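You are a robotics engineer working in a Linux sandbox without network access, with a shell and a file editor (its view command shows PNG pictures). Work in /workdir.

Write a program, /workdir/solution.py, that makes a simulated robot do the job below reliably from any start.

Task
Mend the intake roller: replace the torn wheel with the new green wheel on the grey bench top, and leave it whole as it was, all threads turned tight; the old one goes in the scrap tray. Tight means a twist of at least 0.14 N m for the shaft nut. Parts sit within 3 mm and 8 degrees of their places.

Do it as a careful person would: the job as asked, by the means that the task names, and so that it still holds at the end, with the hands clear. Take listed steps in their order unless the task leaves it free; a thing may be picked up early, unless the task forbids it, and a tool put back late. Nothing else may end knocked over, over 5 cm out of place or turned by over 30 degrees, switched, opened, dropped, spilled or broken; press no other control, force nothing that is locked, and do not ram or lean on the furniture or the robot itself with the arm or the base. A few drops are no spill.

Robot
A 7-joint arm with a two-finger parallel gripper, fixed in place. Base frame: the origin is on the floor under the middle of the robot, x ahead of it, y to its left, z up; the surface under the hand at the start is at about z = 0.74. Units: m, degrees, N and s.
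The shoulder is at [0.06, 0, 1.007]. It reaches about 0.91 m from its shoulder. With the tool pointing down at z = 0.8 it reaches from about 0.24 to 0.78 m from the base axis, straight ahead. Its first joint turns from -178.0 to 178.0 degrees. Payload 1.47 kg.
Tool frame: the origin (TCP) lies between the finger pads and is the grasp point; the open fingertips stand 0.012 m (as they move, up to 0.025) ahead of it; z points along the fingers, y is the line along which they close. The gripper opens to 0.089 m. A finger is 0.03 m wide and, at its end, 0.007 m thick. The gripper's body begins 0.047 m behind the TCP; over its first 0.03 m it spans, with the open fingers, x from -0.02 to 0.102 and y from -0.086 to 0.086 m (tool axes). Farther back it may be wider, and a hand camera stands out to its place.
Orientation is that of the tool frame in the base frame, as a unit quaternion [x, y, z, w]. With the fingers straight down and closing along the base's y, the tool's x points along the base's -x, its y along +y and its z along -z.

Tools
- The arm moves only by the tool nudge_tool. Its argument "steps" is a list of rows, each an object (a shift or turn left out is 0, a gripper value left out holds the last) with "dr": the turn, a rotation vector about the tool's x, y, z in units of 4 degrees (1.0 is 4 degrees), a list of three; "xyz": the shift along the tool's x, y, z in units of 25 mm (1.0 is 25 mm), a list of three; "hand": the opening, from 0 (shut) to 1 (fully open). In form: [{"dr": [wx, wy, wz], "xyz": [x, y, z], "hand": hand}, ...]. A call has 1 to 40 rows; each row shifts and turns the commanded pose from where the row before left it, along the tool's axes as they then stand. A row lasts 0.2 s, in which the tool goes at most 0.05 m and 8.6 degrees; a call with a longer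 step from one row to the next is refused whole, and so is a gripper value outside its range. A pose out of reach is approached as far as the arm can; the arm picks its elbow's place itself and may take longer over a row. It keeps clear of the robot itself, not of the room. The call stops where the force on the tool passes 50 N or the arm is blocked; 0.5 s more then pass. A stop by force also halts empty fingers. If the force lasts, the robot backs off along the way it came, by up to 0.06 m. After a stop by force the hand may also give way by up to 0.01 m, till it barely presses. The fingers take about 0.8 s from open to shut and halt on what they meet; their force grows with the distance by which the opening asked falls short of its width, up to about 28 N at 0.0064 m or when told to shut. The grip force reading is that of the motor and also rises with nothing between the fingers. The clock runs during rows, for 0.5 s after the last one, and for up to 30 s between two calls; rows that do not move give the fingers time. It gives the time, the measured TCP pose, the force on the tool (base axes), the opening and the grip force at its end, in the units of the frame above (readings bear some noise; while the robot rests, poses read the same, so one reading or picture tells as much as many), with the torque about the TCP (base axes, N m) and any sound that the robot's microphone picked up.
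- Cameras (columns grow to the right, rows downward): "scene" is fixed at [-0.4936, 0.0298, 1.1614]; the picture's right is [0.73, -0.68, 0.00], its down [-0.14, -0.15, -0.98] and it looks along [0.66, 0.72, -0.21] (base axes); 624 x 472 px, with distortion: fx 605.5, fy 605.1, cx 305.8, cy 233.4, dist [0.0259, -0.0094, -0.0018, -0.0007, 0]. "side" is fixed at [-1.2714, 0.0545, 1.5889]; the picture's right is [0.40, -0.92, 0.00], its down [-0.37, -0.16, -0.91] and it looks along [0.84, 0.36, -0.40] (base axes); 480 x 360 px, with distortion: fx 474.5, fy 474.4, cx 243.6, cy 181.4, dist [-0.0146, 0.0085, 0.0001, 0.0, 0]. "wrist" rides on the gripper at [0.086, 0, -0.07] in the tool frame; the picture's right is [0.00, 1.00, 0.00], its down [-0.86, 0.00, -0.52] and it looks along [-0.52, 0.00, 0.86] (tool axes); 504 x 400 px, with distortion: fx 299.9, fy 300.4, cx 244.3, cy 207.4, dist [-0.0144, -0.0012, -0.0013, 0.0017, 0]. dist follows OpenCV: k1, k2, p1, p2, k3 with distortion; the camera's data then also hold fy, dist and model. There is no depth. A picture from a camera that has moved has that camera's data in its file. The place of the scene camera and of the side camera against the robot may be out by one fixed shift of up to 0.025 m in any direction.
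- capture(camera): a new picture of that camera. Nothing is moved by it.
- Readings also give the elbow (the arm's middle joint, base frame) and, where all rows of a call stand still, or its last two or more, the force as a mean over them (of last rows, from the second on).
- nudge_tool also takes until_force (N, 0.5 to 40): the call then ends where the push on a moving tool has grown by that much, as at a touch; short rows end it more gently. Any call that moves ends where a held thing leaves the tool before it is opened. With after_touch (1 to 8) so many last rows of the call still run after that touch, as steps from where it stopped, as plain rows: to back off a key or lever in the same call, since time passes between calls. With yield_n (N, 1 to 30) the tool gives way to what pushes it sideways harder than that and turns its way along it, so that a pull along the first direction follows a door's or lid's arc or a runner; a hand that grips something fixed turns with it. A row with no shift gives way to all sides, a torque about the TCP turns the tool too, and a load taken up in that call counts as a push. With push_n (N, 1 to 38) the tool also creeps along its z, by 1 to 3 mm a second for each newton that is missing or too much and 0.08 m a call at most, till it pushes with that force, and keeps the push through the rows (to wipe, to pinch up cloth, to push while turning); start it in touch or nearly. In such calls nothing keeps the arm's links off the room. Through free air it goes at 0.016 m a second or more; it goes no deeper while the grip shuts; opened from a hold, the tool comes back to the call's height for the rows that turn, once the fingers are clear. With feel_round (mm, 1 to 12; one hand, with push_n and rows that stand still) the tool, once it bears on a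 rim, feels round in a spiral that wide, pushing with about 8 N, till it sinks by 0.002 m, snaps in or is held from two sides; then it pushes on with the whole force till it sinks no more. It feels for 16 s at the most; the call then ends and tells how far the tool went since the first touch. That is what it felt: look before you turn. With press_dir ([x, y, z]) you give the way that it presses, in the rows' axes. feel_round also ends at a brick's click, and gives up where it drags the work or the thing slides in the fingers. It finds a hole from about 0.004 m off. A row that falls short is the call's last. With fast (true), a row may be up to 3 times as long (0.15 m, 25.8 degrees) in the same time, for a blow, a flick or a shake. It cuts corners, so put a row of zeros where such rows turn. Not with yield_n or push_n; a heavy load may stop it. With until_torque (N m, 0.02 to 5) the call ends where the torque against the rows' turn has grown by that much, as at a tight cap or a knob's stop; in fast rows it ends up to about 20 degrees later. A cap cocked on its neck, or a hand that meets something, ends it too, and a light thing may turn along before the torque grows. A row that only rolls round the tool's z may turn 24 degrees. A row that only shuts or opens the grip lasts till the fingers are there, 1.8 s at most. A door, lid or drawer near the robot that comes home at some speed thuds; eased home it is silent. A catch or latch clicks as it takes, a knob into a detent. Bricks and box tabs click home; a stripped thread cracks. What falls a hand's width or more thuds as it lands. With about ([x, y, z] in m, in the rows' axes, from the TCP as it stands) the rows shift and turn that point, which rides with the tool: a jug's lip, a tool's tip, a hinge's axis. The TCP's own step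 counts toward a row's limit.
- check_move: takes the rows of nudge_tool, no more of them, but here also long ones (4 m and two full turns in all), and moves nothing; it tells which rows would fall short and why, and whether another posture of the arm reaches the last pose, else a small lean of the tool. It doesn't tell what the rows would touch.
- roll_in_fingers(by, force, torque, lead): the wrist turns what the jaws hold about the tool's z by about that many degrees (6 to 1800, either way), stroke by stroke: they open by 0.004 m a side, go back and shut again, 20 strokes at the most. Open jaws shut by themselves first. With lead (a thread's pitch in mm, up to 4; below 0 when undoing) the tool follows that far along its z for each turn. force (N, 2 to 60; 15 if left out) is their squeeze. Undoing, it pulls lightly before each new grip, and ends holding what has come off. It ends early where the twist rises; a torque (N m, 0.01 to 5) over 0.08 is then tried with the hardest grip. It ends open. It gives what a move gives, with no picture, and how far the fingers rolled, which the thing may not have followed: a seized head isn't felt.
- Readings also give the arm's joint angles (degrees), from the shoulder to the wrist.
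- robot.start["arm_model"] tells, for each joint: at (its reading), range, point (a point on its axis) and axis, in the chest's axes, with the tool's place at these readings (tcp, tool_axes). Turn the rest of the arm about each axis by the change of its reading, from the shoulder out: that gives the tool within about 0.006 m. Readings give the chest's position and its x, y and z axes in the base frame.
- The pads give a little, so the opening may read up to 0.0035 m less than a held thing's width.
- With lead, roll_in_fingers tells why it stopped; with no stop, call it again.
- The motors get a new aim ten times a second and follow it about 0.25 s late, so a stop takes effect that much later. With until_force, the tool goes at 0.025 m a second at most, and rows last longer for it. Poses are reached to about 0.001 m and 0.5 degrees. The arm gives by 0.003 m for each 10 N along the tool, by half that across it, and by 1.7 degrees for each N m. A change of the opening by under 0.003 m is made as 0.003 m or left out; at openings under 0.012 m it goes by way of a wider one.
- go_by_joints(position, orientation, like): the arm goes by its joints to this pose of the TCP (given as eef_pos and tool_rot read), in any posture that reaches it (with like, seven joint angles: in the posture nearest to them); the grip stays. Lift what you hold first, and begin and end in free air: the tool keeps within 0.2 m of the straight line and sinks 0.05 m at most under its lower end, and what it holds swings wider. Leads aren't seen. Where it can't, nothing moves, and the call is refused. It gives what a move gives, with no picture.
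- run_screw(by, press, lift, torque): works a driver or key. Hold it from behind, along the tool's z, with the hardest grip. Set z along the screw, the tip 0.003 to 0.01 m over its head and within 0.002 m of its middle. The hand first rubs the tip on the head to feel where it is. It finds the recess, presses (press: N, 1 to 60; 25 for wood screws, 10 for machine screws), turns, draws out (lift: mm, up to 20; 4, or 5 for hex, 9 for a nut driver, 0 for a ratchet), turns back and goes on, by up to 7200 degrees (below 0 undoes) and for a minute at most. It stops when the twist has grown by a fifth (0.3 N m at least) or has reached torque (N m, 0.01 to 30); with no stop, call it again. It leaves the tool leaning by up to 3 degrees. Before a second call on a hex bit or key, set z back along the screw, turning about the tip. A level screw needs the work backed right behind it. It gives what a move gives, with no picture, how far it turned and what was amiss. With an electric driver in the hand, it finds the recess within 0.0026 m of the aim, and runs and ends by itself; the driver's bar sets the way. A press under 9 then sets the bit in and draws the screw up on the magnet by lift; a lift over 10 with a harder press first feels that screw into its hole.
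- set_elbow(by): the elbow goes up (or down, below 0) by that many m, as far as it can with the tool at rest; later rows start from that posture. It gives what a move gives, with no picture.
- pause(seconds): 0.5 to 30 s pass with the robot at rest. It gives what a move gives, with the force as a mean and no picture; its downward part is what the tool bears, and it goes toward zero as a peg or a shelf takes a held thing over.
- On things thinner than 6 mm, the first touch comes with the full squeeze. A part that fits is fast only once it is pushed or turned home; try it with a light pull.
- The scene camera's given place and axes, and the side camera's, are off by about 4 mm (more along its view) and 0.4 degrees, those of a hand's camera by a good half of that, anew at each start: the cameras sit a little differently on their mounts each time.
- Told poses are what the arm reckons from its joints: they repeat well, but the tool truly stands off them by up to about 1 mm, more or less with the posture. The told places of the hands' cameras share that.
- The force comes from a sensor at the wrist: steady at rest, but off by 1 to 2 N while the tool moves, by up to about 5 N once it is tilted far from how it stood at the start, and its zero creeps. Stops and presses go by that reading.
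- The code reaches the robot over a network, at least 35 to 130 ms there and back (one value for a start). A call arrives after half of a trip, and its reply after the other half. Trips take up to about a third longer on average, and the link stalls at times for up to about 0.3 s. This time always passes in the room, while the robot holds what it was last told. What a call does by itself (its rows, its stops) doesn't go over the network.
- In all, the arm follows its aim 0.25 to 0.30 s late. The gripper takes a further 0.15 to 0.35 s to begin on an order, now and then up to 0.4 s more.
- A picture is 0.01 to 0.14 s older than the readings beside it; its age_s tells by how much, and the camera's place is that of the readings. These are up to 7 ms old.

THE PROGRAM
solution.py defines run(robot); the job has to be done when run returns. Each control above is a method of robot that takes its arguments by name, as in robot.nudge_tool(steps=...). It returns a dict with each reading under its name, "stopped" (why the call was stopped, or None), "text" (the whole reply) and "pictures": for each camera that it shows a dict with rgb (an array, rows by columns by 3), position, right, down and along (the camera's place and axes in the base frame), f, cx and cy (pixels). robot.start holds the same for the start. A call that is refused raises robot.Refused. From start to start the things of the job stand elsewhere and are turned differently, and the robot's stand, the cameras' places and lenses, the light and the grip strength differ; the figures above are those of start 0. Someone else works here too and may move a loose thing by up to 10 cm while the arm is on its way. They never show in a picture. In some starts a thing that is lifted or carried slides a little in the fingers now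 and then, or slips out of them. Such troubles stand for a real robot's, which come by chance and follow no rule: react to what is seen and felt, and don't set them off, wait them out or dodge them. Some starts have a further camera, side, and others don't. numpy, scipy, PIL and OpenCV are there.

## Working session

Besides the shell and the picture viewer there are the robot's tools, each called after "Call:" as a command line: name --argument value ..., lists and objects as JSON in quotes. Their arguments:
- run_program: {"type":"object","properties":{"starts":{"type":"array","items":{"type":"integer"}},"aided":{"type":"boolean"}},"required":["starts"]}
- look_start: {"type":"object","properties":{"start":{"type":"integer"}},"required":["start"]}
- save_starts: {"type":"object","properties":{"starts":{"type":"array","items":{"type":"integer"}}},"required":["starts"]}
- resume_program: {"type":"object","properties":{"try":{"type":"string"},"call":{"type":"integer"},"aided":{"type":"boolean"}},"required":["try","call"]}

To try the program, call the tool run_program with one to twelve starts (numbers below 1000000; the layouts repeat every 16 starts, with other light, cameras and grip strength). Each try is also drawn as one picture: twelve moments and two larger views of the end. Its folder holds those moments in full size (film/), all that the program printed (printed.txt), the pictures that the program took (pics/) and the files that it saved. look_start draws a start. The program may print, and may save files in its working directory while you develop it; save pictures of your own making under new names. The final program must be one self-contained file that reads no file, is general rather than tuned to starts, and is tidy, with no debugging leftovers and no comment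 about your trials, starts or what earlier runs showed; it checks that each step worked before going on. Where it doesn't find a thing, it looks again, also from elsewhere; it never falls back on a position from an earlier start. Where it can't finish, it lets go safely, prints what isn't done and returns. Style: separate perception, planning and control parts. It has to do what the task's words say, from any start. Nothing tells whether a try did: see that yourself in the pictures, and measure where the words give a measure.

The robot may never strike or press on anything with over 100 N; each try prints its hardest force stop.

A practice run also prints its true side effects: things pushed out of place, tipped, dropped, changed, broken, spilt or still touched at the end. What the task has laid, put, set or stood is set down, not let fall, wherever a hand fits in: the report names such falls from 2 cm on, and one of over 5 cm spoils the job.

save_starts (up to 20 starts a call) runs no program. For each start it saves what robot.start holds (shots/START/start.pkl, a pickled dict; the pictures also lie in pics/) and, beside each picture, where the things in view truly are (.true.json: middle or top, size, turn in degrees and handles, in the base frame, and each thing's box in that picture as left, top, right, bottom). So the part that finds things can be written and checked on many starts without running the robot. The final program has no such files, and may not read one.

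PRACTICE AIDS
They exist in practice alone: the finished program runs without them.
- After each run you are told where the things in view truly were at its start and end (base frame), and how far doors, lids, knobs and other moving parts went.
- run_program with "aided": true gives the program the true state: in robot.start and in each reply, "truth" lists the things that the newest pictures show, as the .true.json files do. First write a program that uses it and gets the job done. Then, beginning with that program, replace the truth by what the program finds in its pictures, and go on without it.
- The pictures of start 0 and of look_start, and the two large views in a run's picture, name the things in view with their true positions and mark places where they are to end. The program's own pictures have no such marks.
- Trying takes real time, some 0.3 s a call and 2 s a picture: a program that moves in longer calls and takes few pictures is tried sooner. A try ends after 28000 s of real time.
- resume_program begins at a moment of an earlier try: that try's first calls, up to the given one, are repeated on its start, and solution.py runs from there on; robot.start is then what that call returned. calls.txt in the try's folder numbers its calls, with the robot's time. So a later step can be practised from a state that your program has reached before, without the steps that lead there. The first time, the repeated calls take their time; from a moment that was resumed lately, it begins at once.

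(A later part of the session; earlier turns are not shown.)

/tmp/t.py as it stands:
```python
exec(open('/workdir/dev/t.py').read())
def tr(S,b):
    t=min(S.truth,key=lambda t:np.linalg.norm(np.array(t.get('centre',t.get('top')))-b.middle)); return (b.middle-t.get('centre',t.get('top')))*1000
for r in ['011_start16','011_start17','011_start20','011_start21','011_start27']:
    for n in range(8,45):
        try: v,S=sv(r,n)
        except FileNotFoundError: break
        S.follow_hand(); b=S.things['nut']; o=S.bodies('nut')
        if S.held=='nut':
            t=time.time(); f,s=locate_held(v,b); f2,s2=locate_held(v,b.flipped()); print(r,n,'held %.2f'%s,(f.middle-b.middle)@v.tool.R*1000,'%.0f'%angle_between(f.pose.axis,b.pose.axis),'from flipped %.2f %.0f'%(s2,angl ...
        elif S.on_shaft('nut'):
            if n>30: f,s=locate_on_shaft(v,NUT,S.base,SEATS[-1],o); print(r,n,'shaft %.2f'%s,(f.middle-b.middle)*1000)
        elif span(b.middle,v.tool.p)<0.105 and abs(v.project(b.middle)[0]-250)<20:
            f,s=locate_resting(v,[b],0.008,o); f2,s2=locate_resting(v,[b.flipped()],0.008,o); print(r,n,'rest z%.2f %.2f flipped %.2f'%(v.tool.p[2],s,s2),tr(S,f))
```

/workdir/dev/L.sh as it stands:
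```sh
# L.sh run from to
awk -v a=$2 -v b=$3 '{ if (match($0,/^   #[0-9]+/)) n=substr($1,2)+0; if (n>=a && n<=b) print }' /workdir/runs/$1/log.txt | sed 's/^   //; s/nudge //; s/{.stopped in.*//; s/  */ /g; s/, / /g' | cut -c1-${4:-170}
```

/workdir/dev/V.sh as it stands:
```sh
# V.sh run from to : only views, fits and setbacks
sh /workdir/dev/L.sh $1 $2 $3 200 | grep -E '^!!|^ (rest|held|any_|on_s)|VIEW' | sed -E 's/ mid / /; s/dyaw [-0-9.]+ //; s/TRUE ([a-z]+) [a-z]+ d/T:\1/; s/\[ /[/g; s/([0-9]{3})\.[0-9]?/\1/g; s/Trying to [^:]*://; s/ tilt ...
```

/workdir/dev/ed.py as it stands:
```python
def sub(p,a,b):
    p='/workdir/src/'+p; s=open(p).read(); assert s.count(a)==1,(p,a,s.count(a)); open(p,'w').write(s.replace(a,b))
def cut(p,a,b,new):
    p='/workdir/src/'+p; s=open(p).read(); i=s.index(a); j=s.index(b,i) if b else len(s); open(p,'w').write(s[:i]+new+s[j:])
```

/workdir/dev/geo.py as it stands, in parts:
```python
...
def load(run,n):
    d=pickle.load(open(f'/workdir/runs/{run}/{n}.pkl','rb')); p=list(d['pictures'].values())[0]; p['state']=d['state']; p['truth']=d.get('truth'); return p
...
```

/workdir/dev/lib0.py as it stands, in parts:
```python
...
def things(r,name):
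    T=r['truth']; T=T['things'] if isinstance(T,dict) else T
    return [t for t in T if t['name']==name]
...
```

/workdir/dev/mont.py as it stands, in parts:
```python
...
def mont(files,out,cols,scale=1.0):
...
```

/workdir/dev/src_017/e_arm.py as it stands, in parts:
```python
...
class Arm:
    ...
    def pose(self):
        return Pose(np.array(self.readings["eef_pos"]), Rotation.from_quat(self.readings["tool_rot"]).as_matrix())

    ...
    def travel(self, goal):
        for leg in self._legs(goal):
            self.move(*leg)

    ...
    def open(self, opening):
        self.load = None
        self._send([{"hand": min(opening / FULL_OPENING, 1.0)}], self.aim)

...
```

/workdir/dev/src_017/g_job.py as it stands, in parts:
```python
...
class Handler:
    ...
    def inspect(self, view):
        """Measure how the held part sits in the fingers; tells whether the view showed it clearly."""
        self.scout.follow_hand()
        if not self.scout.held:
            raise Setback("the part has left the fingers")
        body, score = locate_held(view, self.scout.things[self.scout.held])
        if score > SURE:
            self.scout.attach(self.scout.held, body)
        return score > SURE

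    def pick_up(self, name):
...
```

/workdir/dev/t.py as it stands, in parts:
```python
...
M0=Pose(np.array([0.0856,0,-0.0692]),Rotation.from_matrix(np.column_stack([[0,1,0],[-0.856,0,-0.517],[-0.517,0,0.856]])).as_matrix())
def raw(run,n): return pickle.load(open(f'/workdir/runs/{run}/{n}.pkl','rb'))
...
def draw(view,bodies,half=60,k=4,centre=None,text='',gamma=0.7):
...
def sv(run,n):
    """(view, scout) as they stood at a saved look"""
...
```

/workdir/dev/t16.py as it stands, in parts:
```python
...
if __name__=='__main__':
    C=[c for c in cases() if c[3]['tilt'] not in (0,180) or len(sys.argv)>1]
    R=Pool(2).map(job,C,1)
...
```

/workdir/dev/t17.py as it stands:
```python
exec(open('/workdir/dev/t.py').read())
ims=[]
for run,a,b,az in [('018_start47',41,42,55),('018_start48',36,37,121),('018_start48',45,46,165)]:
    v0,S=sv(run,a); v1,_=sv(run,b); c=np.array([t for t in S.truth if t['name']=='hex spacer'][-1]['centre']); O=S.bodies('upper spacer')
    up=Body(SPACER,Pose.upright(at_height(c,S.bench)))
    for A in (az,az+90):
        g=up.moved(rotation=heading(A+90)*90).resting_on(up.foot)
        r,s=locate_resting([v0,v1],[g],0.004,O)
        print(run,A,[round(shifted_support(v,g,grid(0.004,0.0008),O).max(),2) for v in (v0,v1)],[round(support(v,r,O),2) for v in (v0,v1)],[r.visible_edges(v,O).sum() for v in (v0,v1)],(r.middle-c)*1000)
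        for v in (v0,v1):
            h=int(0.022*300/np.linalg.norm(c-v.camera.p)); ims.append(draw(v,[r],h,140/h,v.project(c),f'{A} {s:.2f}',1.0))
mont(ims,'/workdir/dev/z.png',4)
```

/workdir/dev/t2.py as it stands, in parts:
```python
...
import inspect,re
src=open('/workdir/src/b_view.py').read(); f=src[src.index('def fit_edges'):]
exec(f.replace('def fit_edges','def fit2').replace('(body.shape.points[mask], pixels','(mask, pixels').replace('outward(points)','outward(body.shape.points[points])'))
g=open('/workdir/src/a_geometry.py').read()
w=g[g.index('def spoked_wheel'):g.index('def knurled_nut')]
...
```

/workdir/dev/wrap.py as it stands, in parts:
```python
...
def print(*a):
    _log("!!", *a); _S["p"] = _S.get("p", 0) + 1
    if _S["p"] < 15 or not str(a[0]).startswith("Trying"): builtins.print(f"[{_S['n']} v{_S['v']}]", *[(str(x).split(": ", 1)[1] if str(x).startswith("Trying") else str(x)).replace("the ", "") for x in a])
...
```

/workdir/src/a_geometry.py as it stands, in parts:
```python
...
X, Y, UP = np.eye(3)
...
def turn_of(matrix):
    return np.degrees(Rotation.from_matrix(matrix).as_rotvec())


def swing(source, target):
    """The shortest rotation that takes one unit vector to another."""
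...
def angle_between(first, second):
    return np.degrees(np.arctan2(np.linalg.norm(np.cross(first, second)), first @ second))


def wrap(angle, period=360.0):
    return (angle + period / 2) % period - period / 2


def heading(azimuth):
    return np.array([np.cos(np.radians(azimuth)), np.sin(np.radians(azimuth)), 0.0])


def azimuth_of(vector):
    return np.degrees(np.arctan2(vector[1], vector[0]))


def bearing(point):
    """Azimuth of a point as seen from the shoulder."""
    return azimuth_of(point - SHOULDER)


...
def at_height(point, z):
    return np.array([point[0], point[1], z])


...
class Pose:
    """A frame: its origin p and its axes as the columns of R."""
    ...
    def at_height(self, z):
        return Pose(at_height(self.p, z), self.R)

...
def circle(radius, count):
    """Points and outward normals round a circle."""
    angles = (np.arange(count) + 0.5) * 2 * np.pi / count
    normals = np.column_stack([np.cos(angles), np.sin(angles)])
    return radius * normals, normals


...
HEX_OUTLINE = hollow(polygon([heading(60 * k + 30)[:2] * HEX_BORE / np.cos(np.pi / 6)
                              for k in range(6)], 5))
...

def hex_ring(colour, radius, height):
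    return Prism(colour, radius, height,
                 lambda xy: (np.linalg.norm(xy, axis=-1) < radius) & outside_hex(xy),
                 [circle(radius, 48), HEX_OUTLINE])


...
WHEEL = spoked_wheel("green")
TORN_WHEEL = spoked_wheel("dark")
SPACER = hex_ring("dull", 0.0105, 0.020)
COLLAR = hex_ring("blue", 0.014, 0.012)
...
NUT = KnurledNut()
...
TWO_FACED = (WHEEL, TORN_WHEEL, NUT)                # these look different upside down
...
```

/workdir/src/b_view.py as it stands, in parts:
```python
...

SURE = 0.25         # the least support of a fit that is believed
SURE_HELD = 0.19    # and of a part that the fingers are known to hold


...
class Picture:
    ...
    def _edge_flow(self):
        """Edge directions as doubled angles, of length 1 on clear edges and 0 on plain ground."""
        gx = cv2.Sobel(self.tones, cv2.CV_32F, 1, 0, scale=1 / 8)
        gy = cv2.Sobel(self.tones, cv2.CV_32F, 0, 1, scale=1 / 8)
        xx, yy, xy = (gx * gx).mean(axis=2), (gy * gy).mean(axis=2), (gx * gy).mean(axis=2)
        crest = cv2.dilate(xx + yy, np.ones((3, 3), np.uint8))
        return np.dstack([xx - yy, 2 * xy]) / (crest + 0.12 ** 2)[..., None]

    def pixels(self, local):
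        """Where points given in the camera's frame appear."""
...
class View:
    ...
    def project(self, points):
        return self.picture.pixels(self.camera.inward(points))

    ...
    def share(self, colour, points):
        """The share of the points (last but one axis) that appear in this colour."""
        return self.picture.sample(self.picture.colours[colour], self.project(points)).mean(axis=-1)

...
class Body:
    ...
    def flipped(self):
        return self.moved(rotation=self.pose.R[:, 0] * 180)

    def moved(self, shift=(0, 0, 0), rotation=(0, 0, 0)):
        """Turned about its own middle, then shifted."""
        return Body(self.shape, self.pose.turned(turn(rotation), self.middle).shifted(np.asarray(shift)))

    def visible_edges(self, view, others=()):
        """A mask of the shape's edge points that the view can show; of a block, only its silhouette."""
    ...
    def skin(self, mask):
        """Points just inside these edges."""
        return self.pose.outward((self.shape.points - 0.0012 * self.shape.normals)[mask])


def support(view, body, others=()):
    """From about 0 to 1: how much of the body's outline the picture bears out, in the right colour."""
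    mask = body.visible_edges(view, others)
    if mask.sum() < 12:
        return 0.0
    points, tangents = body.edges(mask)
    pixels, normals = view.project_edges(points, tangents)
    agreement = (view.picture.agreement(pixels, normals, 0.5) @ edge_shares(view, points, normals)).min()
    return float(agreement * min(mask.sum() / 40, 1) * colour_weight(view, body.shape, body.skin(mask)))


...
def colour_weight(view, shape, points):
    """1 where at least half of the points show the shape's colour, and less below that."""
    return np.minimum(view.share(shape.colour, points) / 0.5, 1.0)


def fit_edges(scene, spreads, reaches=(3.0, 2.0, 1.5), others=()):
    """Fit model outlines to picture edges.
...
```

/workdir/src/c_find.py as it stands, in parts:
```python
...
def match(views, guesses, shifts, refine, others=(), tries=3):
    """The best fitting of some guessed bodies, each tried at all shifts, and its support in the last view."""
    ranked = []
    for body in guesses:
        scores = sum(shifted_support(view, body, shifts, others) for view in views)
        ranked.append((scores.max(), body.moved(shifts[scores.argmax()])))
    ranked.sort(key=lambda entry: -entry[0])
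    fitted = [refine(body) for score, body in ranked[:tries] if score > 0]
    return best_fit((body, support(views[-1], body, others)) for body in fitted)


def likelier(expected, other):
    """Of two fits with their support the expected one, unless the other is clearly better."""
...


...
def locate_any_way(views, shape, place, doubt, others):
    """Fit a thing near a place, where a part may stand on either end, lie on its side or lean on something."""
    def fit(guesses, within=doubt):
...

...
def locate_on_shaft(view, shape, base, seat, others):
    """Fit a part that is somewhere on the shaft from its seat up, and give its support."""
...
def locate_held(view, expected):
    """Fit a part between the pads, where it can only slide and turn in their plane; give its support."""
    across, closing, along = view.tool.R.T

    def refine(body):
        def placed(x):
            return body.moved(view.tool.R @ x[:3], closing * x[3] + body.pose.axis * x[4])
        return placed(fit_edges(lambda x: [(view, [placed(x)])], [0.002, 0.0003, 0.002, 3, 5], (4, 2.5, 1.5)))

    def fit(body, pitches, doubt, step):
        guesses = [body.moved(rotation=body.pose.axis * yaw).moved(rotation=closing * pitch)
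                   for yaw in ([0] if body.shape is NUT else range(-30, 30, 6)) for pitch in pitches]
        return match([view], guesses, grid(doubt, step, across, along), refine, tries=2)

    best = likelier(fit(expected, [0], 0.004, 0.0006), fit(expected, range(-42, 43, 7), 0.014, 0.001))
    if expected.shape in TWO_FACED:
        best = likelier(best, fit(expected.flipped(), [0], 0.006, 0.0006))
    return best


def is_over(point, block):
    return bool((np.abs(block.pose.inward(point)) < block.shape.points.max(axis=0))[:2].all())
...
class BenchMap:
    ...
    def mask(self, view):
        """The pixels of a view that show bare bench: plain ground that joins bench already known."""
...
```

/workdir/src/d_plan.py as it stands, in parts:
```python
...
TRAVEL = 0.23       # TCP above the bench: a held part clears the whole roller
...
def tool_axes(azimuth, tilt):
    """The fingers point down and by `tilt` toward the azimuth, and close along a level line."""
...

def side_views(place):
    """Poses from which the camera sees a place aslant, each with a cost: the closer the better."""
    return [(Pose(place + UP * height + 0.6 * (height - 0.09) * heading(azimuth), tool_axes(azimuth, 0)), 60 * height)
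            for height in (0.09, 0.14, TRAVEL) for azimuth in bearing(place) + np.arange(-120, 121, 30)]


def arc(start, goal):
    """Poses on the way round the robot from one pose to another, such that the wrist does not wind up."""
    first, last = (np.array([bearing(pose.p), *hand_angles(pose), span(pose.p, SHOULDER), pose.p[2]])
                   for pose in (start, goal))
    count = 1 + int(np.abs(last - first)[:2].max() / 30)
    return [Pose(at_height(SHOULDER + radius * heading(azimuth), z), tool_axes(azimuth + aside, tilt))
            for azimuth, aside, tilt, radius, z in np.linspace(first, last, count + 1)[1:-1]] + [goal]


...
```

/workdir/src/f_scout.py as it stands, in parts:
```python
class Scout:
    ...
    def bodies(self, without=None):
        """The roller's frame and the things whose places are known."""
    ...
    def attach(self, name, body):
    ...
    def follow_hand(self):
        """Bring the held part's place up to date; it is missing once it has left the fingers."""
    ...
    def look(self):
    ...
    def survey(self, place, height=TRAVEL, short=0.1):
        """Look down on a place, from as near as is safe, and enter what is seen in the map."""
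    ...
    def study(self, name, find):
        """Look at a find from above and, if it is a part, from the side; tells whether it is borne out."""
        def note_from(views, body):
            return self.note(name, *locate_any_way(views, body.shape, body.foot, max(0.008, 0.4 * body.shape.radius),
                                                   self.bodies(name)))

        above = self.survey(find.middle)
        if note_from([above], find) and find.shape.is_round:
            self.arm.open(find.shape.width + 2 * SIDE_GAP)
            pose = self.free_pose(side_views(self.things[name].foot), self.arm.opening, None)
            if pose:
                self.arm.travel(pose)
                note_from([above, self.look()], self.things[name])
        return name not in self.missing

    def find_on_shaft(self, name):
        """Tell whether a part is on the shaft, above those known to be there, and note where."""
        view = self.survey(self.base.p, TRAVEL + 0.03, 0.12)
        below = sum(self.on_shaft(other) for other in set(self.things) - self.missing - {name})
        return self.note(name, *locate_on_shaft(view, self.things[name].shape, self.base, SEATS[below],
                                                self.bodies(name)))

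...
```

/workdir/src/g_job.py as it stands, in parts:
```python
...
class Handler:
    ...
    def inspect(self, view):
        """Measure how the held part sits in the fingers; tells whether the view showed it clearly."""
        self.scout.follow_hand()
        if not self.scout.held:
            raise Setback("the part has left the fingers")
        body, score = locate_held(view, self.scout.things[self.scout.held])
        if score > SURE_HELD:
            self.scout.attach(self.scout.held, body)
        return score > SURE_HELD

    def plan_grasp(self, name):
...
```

View /workdir/dev/z.png

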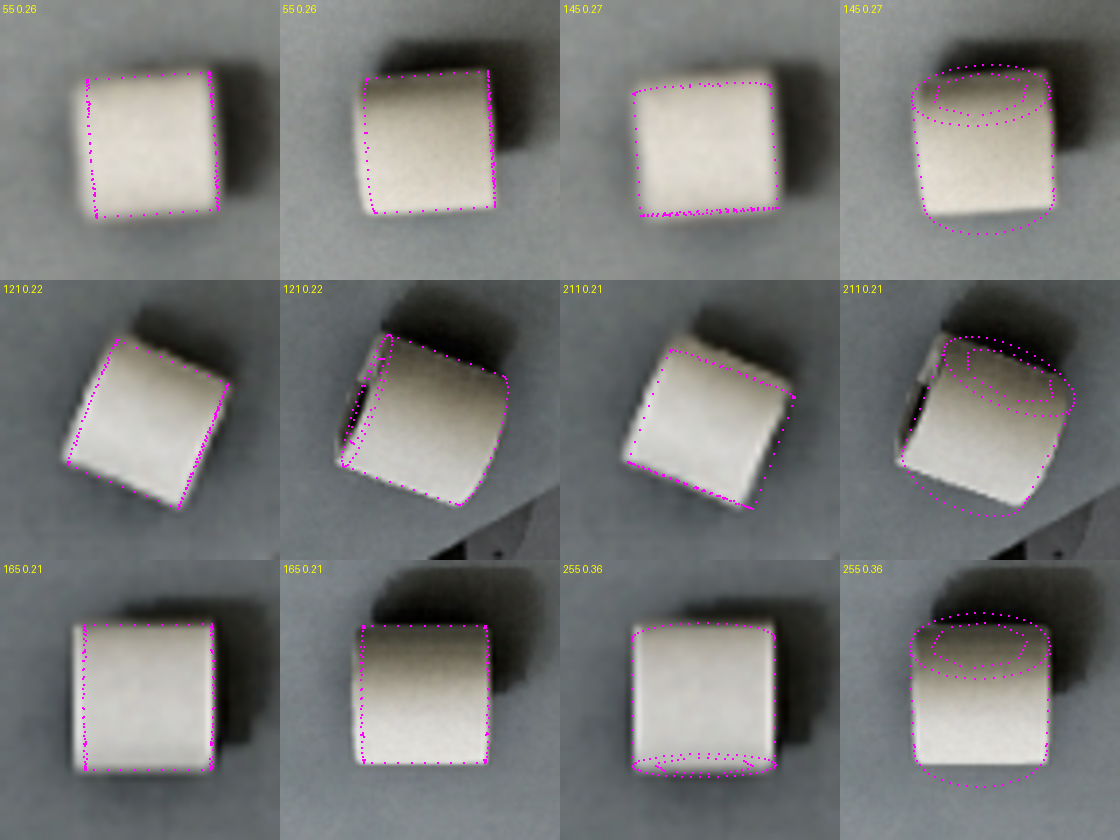

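```bash
cd /workdir/dev; export OMP_NUM_THREADS=1; cat > e7.py <<'E'
from ed import *
sub('a_geometry.py','''def hex_ring(colour, radius, height):''','''def hex_ring(colour, radius, height, bevel=0.0007):''')
sub('a_geometry.py','''[circle(radius, 48), HEX_OUTLINE])''','''[circle(radius, 48), HEX_OUTLINE], bevel=bevel)''')
sub('a_geometry.py','''hex_ring("dull", 0.0105, 0.020)''','''hex_ring("dull", 0.0105, 0.020, bevel=0.0001)''')
E
python e7.py; cd ..; python dev/t17.py; cd dev; cat > e7.py <<'E'
from ed import *
sub('b_view.py','''of length 1 on clear edges and 0 on plain ground."""''','''of length 1 on clear edges and 0 on plain or evenly shaded ground."""''')
sub('b_view.py','''        crest = cv2.dilate(xx + yy, np.ones((3, 3), np.uint8))
        return np.dstack([xx - yy, 2 * xy]) / (crest + 0.12 ** 2)[..., None]
''','''        crest = cv2.dilate(xx + yy, np.ones((3, 3), np.uint8))
        shading = cv2.erode(xx + yy, np.ones((7, 7), np.uint8))
        return np.dstack([xx - yy, 2 * xy]) / (crest + 6 * shading + 0.12 ** 2)[..., None]
''')
E
python e7.py; cd ..; python dev/t17.py
```

```text
018_start47 55 [np.float64(0.45), np.float64(0.47)] [0.57, 0.6] [np.int64(70), np.int64(69)] [-0.29 -0.56 -0.24]
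018_start47 145 [np.float64(0.5), np.float64(0.35)] [0.63, 0.33] [np.int64(122), np.int64(121)] [-0.52  0.03 -0.3 ]
018_start48 121 [np.float64(0.38), np.float64(0.31)] [0.53, 0.43] [np.int64(70), np.int64(122)] [ 0.07  1.12 -0.23]
018_start48 211 [np.float64(0.4), np.float64(0.23)] [0.42, 0.12] [np.int64(122), np.int64(121)] [ 0.62  0.28 -0.2 ]
018_start48 165 [np.float64(0.41), np.float64(0.42)] [0.57, 0.6] [np.int64(68), np.int64(70)] [-0.35  1.4  -0.21]
018_start48 255 [np.float64(0.4), np.float64(0.33)] [0.45, 0.36] [np.int64(122), np.int64(122)] [-0.7   0.1  -0.37]
018_start47 55 [np.float64(0.44), np.float64(0.46)] [0.56, 0.59] [np.int64(70), np.int64(69)] [-0.29 -0.56 -0.24]
018_start47 145 [np.float64(0.48), np.float64(0.29)] [0.6, 0.22] [np.int64(122), np.int64(121)] [-0.56  0.04 -0.26]
018_start48 121 [np.float64(0.38), np.float64(0.3)] [0.53, 0.42] [np.int64(70), np.int64(122)] [ 0.07  1.12 -0.23]
018_start48 211 [np.float64(0.39), np.float64(0.17)] [0.4, 0.14] [np.int64(122), np.int64(121)] [ 0.61  0.21 -0.15]
018_start48 165 [np.float64(0.4), np.float64(0.41)] [0.56, 0.59] [np.int64(68), np.int64(70)] [-0.35  1.4  -0.21]
018_start48 255 [np.float64(0.36), np.float64(0.22)] [0.41, 0.2] [np.int64(122), np.int64(122)] [-0.7   0.1  -0.37]
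```

```bash
cd /workdir/dev; export OMP_NUM_THREADS=1; cat > e7.py <<'E'
from ed import *
sub('c_find.py','''each tried at all shifts, and its support in the last view."""''','''each tried at all shifts, and its mean support in the views."""''')
sub('c_find.py','''(body, support(views[-1], body, others)) for body in fitted)''','''(body, np.mean([support(view, body, others) for view in views])) for body in fitted)''')
sub('c_find.py','''    if expected.shape in TWO_FACED:
        best = likelier(best, fit(expected.flipped(), [0], 0.006, 0.0006))
''','''    if expected.shape in TWO_FACED:
        best = likelier(best, fit(expected.flipped(), [0], 0.006, 0.0006))
    elif abs(expected.shape.height - view.opening) < 0.004:
        by_its_ends = expected.moved(rotation=turn_of(swing(expected.pose.axis, closing)))
        best = likelier(best, fit(by_its_ends, [0], 0.006, 0.0006))
''')
cut('d_plan.py','def side_views(','def arc(','''def side_views(body):
    """Poses from which the camera sees a part aslant, each with a cost: best from close by, and with an end in view."""
    def cost(height, azimuth):
        return 60 * height + body.is_on_side * abs(wrap(azimuth - azimuth_of(body.pose.axis) - 45, 90)) / 30

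    return [(Pose(body.foot + UP * height + 0.6 * (height - 0.09) * heading(azimuth), tool_axes(azimuth, 0)),
             cost(height, azimuth))
            for height in (0.09, 0.14, TRAVEL) for azimuth in bearing(body.middle) + np.arange(-120, 121, 15)]


''')
sub('f_scout.py','side_views(self.things[name].foot)','side_views(self.things[name])')
sub('f_scout.py','''        view = self.survey(self.base.p, TRAVEL + 0.03, 0.12)
        below =''','''        self.arm.open(WHEEL.width)
        self.arm.travel(Pose(self.base.p + UP * (TRAVEL + 0.02), tool_axes(bearing(self.base.p), 0)))
        below =''')
sub('f_scout.py','locate_on_shaft(view, self','locate_on_shaft(self.look(), self')
E
python e7.py; cd ..; cat > dev/t18.py <<'E'
exec(open('/workdir/dev/t.py').read())
import collections
R=collections.defaultdict(list)
for r in ['018_start53','018_start45','018_start46']:
  for n in range(10,len(glob.glob(f'/workdir/runs/{r}/v*.pkl'))):
    d=raw(r,f'v{n}')
    if not d['held'] or len(R[d['held']])>3: continue
    v,S=sv(r,n); S.follow_hand(); b,s=locate_held(v,S.things[S.held]); sh=b.shape; z0=sh.points[:,2].copy(); slab=sh.slab; out=[]
    top=z0==z0.max(); bot=(z0==z0.min())&~sh.mantle
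    for bev in (0.0001,0.0004,0.0007,0.001):
        sh.points[top,2]=sh.height-bev; sh.points[bot,2]=bev; sh.slab=(slab[0] if sh is NUT else 1.5*bev,sh.height-1.5*bev)
        pl=lambda x:b.moved(v.tool.R@x[:3],v.tool.R[:,1]*x[3])
        f=pl(fit_edges(lambda x:[(v,[pl(x)])],[0.002,0.0003,0.002,3],(2.5,1.5))); out.append(support(v,f))
    sh.points[:,2]=z0; sh.slab=slab; R[S.held].append(out)
for k,L in R.items(): print(k,np.mean(L,axis=0) if L else '')
E
python dev/t18.py; time python dev/t16.py
```

```text
nut [0.4  0.4  0.4  0.39]
collar [0.61 0.61 0.62 0.62]
top wheel [0.48 0.49 0.5  0.51]
upper spacer [0.45 0.45 0.46 0.46]
middle wheel [0.44 0.45 0.45 0.45]
new wheel [0.48 0.49 0.52 0.5 ]
16.34:54 top wh T30 | t31 s0.45 e0.8 | t30 s0.49 e0.8 14s
16.35:14 nut T144 | t45 s0.40 e3.2 | t0 s0.28 e7.0 8s
16.38:44 nut T90 | t90 s0.31 e1.4 | t90 s0.29 e0.8 10s
17.33:26 middle T90 | t90 s0.42 e0.4 | t90 s0.42 e1.0 18s
17.33:44 middle T90 | t90 s0.37 e0.8 | t90 s0.35 e0.7 17s
17.33:89 middle T10 | t11 s0.40 e1.0 | t11 s0.41 e1.0 16s
17.39:68 nut T90 | t90 s0.20 e1.3 | t90 s0.31 e0.9 10s
18.47:41 upper  T90 | t90 s0.62 e0.8 | t90 s0.58 e0.7 7s
18.47:48 upper  T90 | t90 s0.58 e0.8 | t90 s0.55 e1.0 7s
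18.47:57 upper  T90 | t90 s0.59 e0.3 | t90 s0.58 e0.1 7s
18.47:66 upper  T90 | t90 s0.59 e0.5 | t90 s0.56 e0.7 7s
18.47:88 upper  T90 | t90 s0.62 e0.4 | t90 s0.57 e0.7 7s
18.47:130 upper  T90 | t90 s0.62 e0.4 | t90 s0.54 e0.6 7s
18.48:36 upper  T90 | t90 s0.53 e1.1 | t90 s0.47 e1.2 7s
18.48:45 upper  T90 | t90 s0.56 e1.5 | t90 s0.58 e1.4 7s
18.48:66 upper  T90 | t90 s0.59 e1.4 | t90 s0.57 e2.0 7s
18.48:88 upper  T90 | t90 s0.58 e2.0 | t90 s0.54 e1.9 7s
18.48:97 upper  T90 | t90 s0.55 e1.9 | t90 s0.54 e1.4 8s
18.48:106 upper  T90 | t90 s0.56 e1.3 | t90 s0.50 e0.9 7s
18.48:128 upper  T90 | t90 s0.55 e1.3 | t90 s0.59 e1.8 7s
18.54:39 new wh T90 | t90 s0.52 e0.4 | t90 s0.49 e0.6 17s
real	1m54.226s
user	3m23.334s
sys	0m0.896s
```

```bash
cd /workdir/dev; export OMP_NUM_THREADS=1; cat > e7.py <<'E'
from ed import *
sub('b_view.py','''        shading = cv2.erode(xx + yy, np.ones((7, 7), np.uint8))
''','''        broad = sum((cv2.GaussianBlur(slope, (0, 0), 1.5) ** 2).mean(axis=2) for slope in (gx, gy))
        shading = cv2.erode(broad, np.ones((9, 9), np.uint8))
''')
E
python e7.py; cd ..; python dev/t17.py; cat > dev/t19.py <<'E'
exec(open('/workdir/dev/t.py').read())
ims=[]
for run,n in [('016_start38',44),('016_start38',45),('017_start39',68),('017_start39',69),('017_start39',63),('017_start39',64),('016_start35',14),('016_start35',15),('018_start46',70),('018_start46',71),('018_start46',72),('016_start33',95)]:
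    v,S=sv(run,n); T=[t for t in S.truth if t['name']=='shaft nut'][0]; c=np.array(T['centre']); O=S.bodies('nut')
    b,s=locate_any_way([v],NUT,at_height(c,S.bench),0.006,O); m=b.visible_edges(v,O)
    h=int(0.022*300/np.linalg.norm(c-v.camera.p)); ims.append(draw(v,[b],h,140/h,v.project(c),f"{run[-2:]}:{n} T{T['tilt']} t{angle_between(b.pose.axis,UP):.0f} s{s:.2f} col{v.share('brass',b.skin(m)):.2f}",1.0))
mont(ims,'/workdir/dev/z.png',4)
E
python dev/t19.py
```

```text
018_start47 55 [np.float64(0.44), np.float64(0.46)] [0.57, 0.59] [np.int64(70), np.int64(69)] [-0.29 -0.56 -0.24]
018_start47 145 [np.float64(0.49), np.float64(0.29)] [0.62, 0.24] [np.int64(122), np.int64(121)] [-0.56  0.04 -0.26]
018_start48 121 [np.float64(0.38), np.float64(0.3)] [0.53, 0.42] [np.int64(70), np.int64(122)] [ 0.07  1.12 -0.23]
018_start48 211 [np.float64(0.4), np.float64(0.17)] [0.4, 0.14] [np.int64(122), np.int64(121)] [ 0.61  0.21 -0.15]
018_start48 165 [np.float64(0.41), np.float64(0.41)] [0.57, 0.59] [np.int64(68), np.int64(70)] [-0.35  1.4  -0.21]
018_start48 255 [np.float64(0.38), np.float64(0.23)] [0.44, 0.2] [np.int64(122), np.int64(122)] [-0.7   0.1  -0.37]
```

View /workdir/dev/z.png

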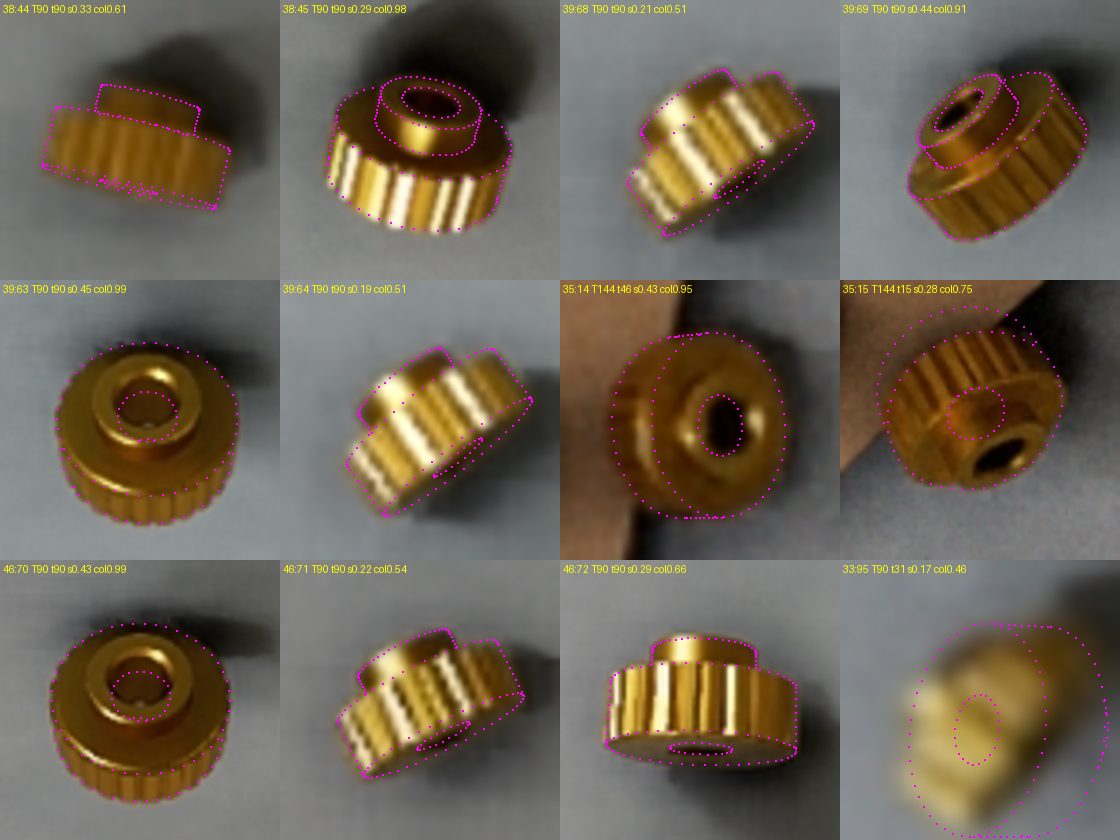

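```bash
cd /workdir/dev; export OMP_NUM_THREADS=1; cat > e7.py <<'E'
from ed import *
sub('b_view.py','''SURE = 0.25         # the least support of a fit that is believed
SURE_HELD = 0.19    # and of a part that the fingers are known to hold
''','''SURE = 0.27                             # the least support of a fit that is believed
CLARITY = {NUT: 0.6, TORN_WHEEL: 0.8}   # knurls and tears keep these from showing all of their outlines
''')
sub('g_job.py','''        if score > SURE_HELD:
            self.scout.attach(self.scout.held, body)
        return score > SURE_HELD
''','''        if score > SURE:
            self.scout.attach(self.scout.held, body)
        return score > SURE
''')
sub('b_view.py','''    return float(agreement * min(mask.sum() / 40, 1) * colour_weight(view, body.shape, body.skin(mask)))
''','''    weight = min(mask.sum() / 40, 1) * colour_weight(view, body.shape, body.skin(mask))
    return float(agreement * weight / CLARITY.get(body.shape, 1.0))
''')
E
python e7.py; cd ..; sh dev/V.sh 018_start51 178 205 | cut -c1-420; sed -i "s/or len(sys.argv)>1\]/or c[1] in sys.argv[1:]]; C=[c for c in C if len(sys.argv)==1 or c[1] in sys.argv[1:]]/" dev/t16.py; time python dev/t16.py nut collar
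```

```text
!!  the part has left the fingers.
v20| rest WHEEL [223 431 750] y-11 t0 s0.57 T:green [0. 0.5 -0.4] t0| rest COLLAR [47.5 491 745] y12 t0 s0.72 T:shaft [-0.5 1.6 -0.3] t0| rest NUT [12.7 581 747] y139 t0 s0.58 T:shaft [0.7 1.3 0.2] t0
v21| rest WHEEL [223 431 750] y-11 t0 s0.57 T:green [0.3 0.2 -0.5] t0| rest COLLAR [47.6 491 745] y12 t0 s0.65 T:shaft [-0.4 1.2 -0.3] t0| rest NUT [12.8 581 747] y139 t0 s0.66 T:shaft [0.8 1. 0.2] t0
v22| rest WHEEL [223 431 750] y49 t0 s0.61 T:green [0.4 0.3 -0.5] t0| rest COLLAR [47.7 491 745] y68 t0 s0.61 T:shaft [-0.3 1.1 -0.3] t0| rest NUT [12.6 581 747] y139 t0 s0.64 T:shaft [0.6 1. 0.2] t0
v23| rest NUT [12.7 580 747] y139 t0 s0.64 T:shaft [0.7 0.5 0.2] t0| rest WHEEL [237 709 750] y81 t0 s0.61 T:green [1.4 1.3 -0.4] t0
v24| rest COLLAR [48.1 491 745] y68 t0 s0.62 T:shaft [0.1 1. -0.3] t0| rest NUT [13. 580 747] y139 t0 s0.63 T:shaft [1. 0.8 0.3] t0
v25| rest WHEEL [223 432 750] y50 t0 s0.39 T:green [0.3 1.1 -0.5] t0| rest NUT [12.5 581 747] y139 t0 s0.64 T:shaft [0.5 1.8 0.2] t0| rest WHEEL [237 710 750] y84 t0 s0.42 T:green [1.3 2.4 -0.4] t0
v26| rest COLLAR [48.7 492 745] y123 t0 s0.55 T:shaft [0.7 2.1 -0.3] t0| rest NUT [13.9 581 747] y139 t0 s0.51 T:shaft [1.9 1.6 0.2] t0| rest WHEEL [237 709 750] y83 t0 s0.41 T:green [1.7 1.9 -0.4] t0| any_ SPACER [-82.3 651 754] y-90 t43 s0.02 T:shaft [-94.3 71. 7.2] t0| any_ SPACER [-102 565 751] y-89 t84 s0.41 T:shaft [-114 -14.5 4.2] t0|
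16.32:13 nut T0 | t0 s0.96 e1.0 | t0 s0.95 e1.0 11s
16.32:17 collar T0 | t0 s0.59 e0.9 | t0 s0.57 e1.0 7s
16.33:53 collar T180 | t0 s0.62 e0.6 | t0 s0.60 e0.7 7s
16.33:60 nut T180 | t0 s0.83 e1.1 | t180 s0.77 e1.0 11s
16.35:14 nut T144 | t45 s0.73 e3.2 | t143 s0.56 e0.9 10s
16.35:18 collar T0 | t0 s0.59 e1.0 | t0 s0.59 e0.7 7s
16.36:16 collar T0 | t0 s0.59 e0.7 | t0 s0.60 e0.5 7s
16.37:16 collar T0 | t0 s0.59 e0.8 | t0 s0.60 e0.8 7s
16.38:13 nut T0 | t0 s0.98 e0.4 | t0 s0.95 e0.7 12s
16.38:44 nut T90 | t90 s0.53 e1.4 | t90 s0.50 e0.8 11s
16.38:48 nut T180 | t0 s0.90 e0.3 | t180 s0.78 e0.9 10s
17.32:13 nut T0 | t0 s0.94 e0.7 | t0 s0.94 e0.9 11s
17.32:17 collar T0 | t0 s0.59 e0.8 | t0 s0.59 e0.6 7s
17.35:12 nut T0 | t0 s0.98 e0.6 | t0 s0.94 e0.7 10s
17.35:16 collar T0 | t0 s0.58 e0.7 | t0 s0.56 e0.4 7s
17.36:16 collar T0 | t0 s0.60 e1.5 | t0 s0.57 e0.5 6s
17.36:50 nut T0 | t0 s1.12 e0.4 | t0 s0.97 e0.7 9s
17.39:58 nut T180 | t0 s0.85 e0.4 | t180 s0.79 e0.9 8s
17.39:68 nut T90 | t90 s0.35 e1.3 | t90 s0.54 e0.9 9s
17.41:16 collar T180 | t0 s0.59 e0.7 | t0 s0.58 e0.3 7s
17.43:13 nut T0 | t0 s0.99 e1.1 | t0 s0.87 e0.7 10s
17.44:18 collar T180 | t0 s0.63 e0.5 | t0 s0.60 e0.6 7s
18.45:13 nut T0 | t0 s0.96 e1.1 | t0 s0.93 e0.7 10s
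18.46:17 nut T180 | t0 s0.84 e0.3 | t180 s0.73 e0.5 10s
18.46:21 collar T0 | t0 s0.65 e0.6 | t0 s0.59 e0.1 7s
18.46:62 collar T0 | t0 s0.66 e0.7 | t0 s0.57 e0.2 7s
18.47:13 nut T0 | t0 s0.98 e1.2 | t0 s0.95 e1.2 11s
18.48:16 collar T0 | t0 s0.59 e2.1 | t0 s0.58 e1.6 9s
18.49:16 nut T0 | t0 s0.98 e1.0 | t0 s0.93 e0.9 11s
18.49:21 collar T0 | t0 s0.59 e0.6 | t0 s0.58 e0.7 7s
18.50:43 collar T0 | t0 s0.61 e2.8 | t0 s0.56 e2.7 7s
18.52:64 collar T0 | t0 s0.58 e1.3 | t0 s0.57 e0.9 7s
18.54:20 nut T0 | t0 s1.12 e0.3 | t0 s1.00 e0.2 10s
real	2m38.454s
user	4m49.806s
sys	0m0.571s
```

```bash
cd /workdir/dev; export OMP_NUM_THREADS=1; cat > e7.py <<'E'
from ed import *
sub('b_view.py','''SURE = 0.27                             # the least support of a fit that is believed
CLARITY = {NUT: 0.6, TORN_WHEEL: 0.8}   # knurls and tears keep these from showing all of their outlines
''','''SURE = 0.26                                 # the least support of a fit that is believed
ROUGHNESS = {NUT: 0.42, TORN_WHEEL: 0.2}    # the support that knurls and tears cost in a view from the side
''')
sub('b_view.py','''    return float(agreement * weight / CLARITY.get(body.shape, 1.0))
''','''    side_on = np.sin(np.radians(angle_between(body.pose.axis, view.camera.p - body.middle))) ** 2
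    return float(agreement * weight / (1 - side_on * ROUGHNESS.get(body.shape, 0.0)))
''')
E
python e7.py; cd ..; cat > dev/t20.py <<'E'
exec(open('/workdir/dev/t.py').read())
for r in sorted(glob.glob('/workdir/runs/01[78]*')):
    r=os.path.basename(r); d=raw(r,'v10'); T=[t for t in raw(r,'v2')['truth'] if t['name']=='roller pulley'][0]
    M=Pose(*d['mount']); B=Pose(*d['base'])
    print(r,(B.p-at_height(T['centre'],0.74))*1000,round(wrap(B.yaw-T['yaw'],180),1),(M.p-M0.p)*1000,turn_of(M.R@M0.R.T))
E
python dev/t20.py; python dev/f.py 2 1.2 1 018_start51:27,28
```

```text
017_start32 [-0.1  -0.07  0.19] -0.0 [-1.49  0.84  1.41] [ 0.01  0.15 -0.2 ]
017_start33 [-0.35  0.12 -0.07] 0.0 [ 0.09 -2.76 -2.18] [-0.24  0.13 -0.04]
017_start35 [-0.35 -0.23  0.05] 0.2 [ 0.86  2.16 -4.29] [-0.18  0.14 -0.2 ]
017_start36 [ 0.04 -0.53 -0.18] -0.2 [-0.76  1.7   0.97] [-0.54  0.03  0.22]
017_start39 [ 0.04 -0.77 -0.13] -0.0 [ 1.48  1.64 -5.43] [-0.12  0.13 -0.08]
017_start40 [-0.96 -0.09  0.79] -0.0 [ 0.35 -0.23 -3.56] [-0.04  0.02 -0.01]
017_start41 [-0.33 -0.35 -0.14] 0.0 [-0.93  0.04 -0.52] [-0.05  0.4  -0.03]
017_start42 [0.85 0.77 0.02] 0.0 [-4.77  0.06  1.83] [-0.17  0.17  0.1 ]
017_start43 [-0.06  0.07  0.05] -0.0 [-1.52  0.22  0.93] [-0.22 -0.04  0.03]
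017_start44 [-0.19 -0.46  0.23] 0.1 [-1.01  2.36  0.48] [ 0.18  0.32 -0.21]
018_start45 [-0.22 -0.16  0.17] -0.1 [-2.01 -0.19 -1.48] [0.02 0.02 0.34]
018_start46 [ 0.73  0.36 -0.39] 0.1 [ 1.25  0.05 -2.52] [ 0.05  0.21 -0.44]
018_start47 [ 0.31 -0.41  0.24] 0.0 [-2.86  1.89  0.26] [-0.21 -0.06 -0.04]
018_start48 [-1.49  0.63  0.2 ] -0.1 [ 2.9  -1.27 -5.31] [-0.34 -0.02  0.01]
018_start49 [ 0.67  0.35 -0.24] -0.1 [0.8  0.85 0.06] [-0.05 -0.01  0.13]
018_start50 [-1.17 -1.54 -1.57] 0.0 [ 0.13 -2.28 -3.78] [-0.15  0.31  0.09]
018_start51 [ 0.73 -0.13 -0.3 ] -0.1 [-1.92  0.03 -0.12] [-0.12  0.25  0.04]
018_start52 [0.27 0.55 0.17] -0.1 [-1.43  2.3  -4.18] [-0.29  0.12  0.05]
018_start53 [-0.22  0.11  0.79] 0.2 [ 0.04  0.68 -3.79] [0.15 0.07 0.08]
018_start54 [ 0.    0.26 -0.6 ] -0.0 [-0.93  0.08 -5.53] [-0.08  0.15 -0.08]
```

View /workdir/dev/z.png

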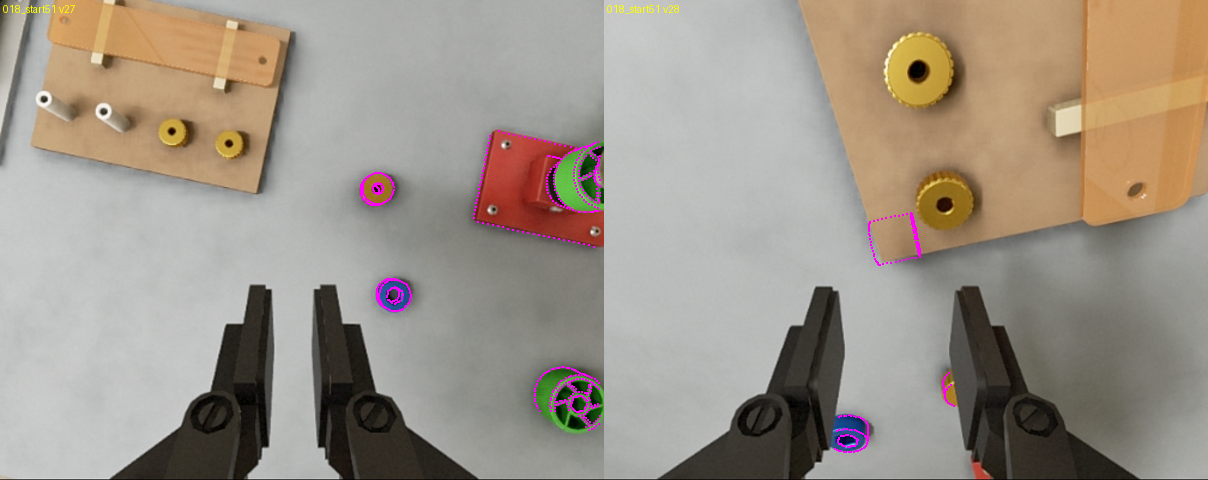

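```bash
cd /workdir; sh dev/L.sh 018_start51 336 365 200 | cut -c1-190; python -c "
import pickle
d=pickle.load(open('/workdir/runs/018_start51/v47.pkl','rb')); print(d['state']['joint angles'], [t for t in d['truth'] if 'leaf' in t['name']])"; ls runs/018_start51/film
```

```text
#337 t535.6 n1 [201.8 689.8 969.4] [ 0.2 30.8] F [0.5 -0.9 -0.4] Tz 0.08 op 66.5 0.1 
< study True
> pick_up new wheel
#339 t536.7 n1 [201.8 689.8 969.4] [ 0.2 30.8] F [0.6 -0.8 -0.3] Tz 0.07 op 66.5 0.0 
#340 t539.0 n4 [218.4 779. 970.8] [-10. 31.2] F [0.9 -0.7 -0.7] Tz 0.11 op 66.5 0.1 
#341 t541.6 n6 [218.2 778.7 819.4] [-10. 31.1] F [0.6 -0.6 -0.5] Tz 0.1 op 66.5 0.1 
 VIEW v47
 rest WHEEL mid [221.6 786.7 750.4] yaw -50 tilt 180 s0.60 TRUE green wheel d [ 0.6 -0.3 -0.6] dyaw -0.0 tilt 180
#344 t546.4 n13 f5 [218.4 781.7 780.1] [-10.1 31.9] F [0.4 -0.8 -0.5] Tz 0.09 op 66.5 0.0 {'the wrist leant on something up to 19 N': ''}
#345 t547.3 n1 [218.3 784.3 783.6] [-10.1 33.1] F [0.7 -0.7 -0.4] Tz 0.1 op 66.5 0.1 {'the wrist leant on something up to 32 N': '' 'hardest press of base trunk or arm so far': '32 N'}
#346 t548.4 n1 [217.6 787.8 789.4] [-10. 34.8] F [0.3 -0.6 -0.7] Tz 0.07 op 66.5 0.1 row 1: the arm was blocked {'the wrist leant on something up to 48 N': '' 'hardest press of base trunk or
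!! Trying to put on the new wheel: the arm stopped in row 1: the arm was blocked; the commanded pose is now the measured one.
> back_off
#349 t551.4 n1 [217.5 788.3 789.7] [-10. 34.7] F [0.6 -0.7 -0.4] Tz 0.09 op 70.3 0.1 {'hardest press of base trunk or arm so far': '45 N' 'stops so far': 1}
#350 t559.5 n37 f12 [216. 789. 970.5] [-10.1 34.7] F [0.5 -0.7 -0.5] Tz 0.09 op 70.3 0.0 {'hardest press of base trunk or arm so far': '45 N' 'stops so far': 1}
> fit new wheel 3
> find new wheel
#351 t561.1 n4 [199.5 689.7 970.1] [-0.3 31.2] F [0.5 0.0 -0.5] Tz 0.06 op 70.3 0.1 {'hardest press of base trunk or arm so far': '45 N' 'stops so far': 1}
 VIEW v48
 rest WHEEL mid [222.2 787.3 750.3] yaw -110 tilt 180 s0.53 TRUE green wheel d [ 1.2 0.3 -0.7] dyaw 0.1 tilt 180
> pick_up new wheel
#355 t564.3 n1 [199.7 689.8 969.8] [-0.4 31.1] F [0.6 -0.4 -0.6] Tz 0.08 op 66.5 0.0 {'hardest press of base trunk or arm so far': '45 N' 'stops so far': 1}
#356 t565.8 n4 [217.6 779.8 971.3] [-10.3 31.1] F [0.8 -0.9 0.1] Tz 0.1 op 66.5 0.0 {'hardest press of base trunk or arm so far': '45 N' 'stops so far': 1}
#357 t567.7 n6 [216.9 779.5 819.4] [-10.3 31.2] F [0.8 -0.9 -1.3] Tz 0.11 op 66.5 0.0 {'hardest press of base trunk or arm so far': '45 N' 'stops so far': 1}
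 VIEW v49
 rest WHEEL mid [221.7 786.6 750.2] yaw -170 tilt 180 s0.61 TRUE green wheel d [ 0.7 -0.4 -0.8] dyaw -0.1 tilt 180
#360 t572.8 n13 f5 [216.8 781.8 779.5] [-10.3 31.8] F [0.6 -0.6 -0.8] Tz 0.09 op 66.5 0.1 {'the wrist leant on something up to 20 N': '' 'hardest press of base trunk or arm so far': '45 N' '
#361 t573.6 n1 [216.2 785.1 782.9] [-10.3 32.8] F [0.4 -0.6 -0.6] Tz 0.07 op 66.5 0.0 {'the wrist leant on something up to 29 N': '' 'hardest press of base trunk or arm so far': '45 N' 'stop
#362 t574.7 n1 [215.8 787.1 786.6] [-10.1 34. ] F [0.4 -0.6 -0.6] Tz 0.07 op 66.5 0.1 row 1: the arm was blocked (hand on something outside) {'the wrist leant on something up to 47 N': '' 'h
!! Trying to put on the new wheel: the arm stopped in row 1: the arm was blocked (hand on something outside); the commanded pose is now the measured one.
> back_off
#365 t577.7 n1 [215.9 787.1 786.5] [-10.1 34.1] F [0.4 -0.6 -0.5] Tz 0.07 op 70.3 0.0 {'hardest press of base trunk or arm so far': '45 N' 'stops so far': 2}
[81.9, 57.9, -4.2, 65.8, -6.4, 26.0, 17.1] [{'name': 'intake roller leaflet', 'centre': [0.292, 0.898, 0.873], 'size': [0.42, 0.193, 0.265], 'yaw': -14.0, 'tilt': 0, 'foot_top_z': [0.74, 1.005]}]
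00_0s.png
01_35s.png
02_87s.png
03_124s.png
04_178s.png
05_247s.png
06_390s.png
07_539s.png
08_674s.png
09_789s.png
10_977s.png
11_1090s.png
```

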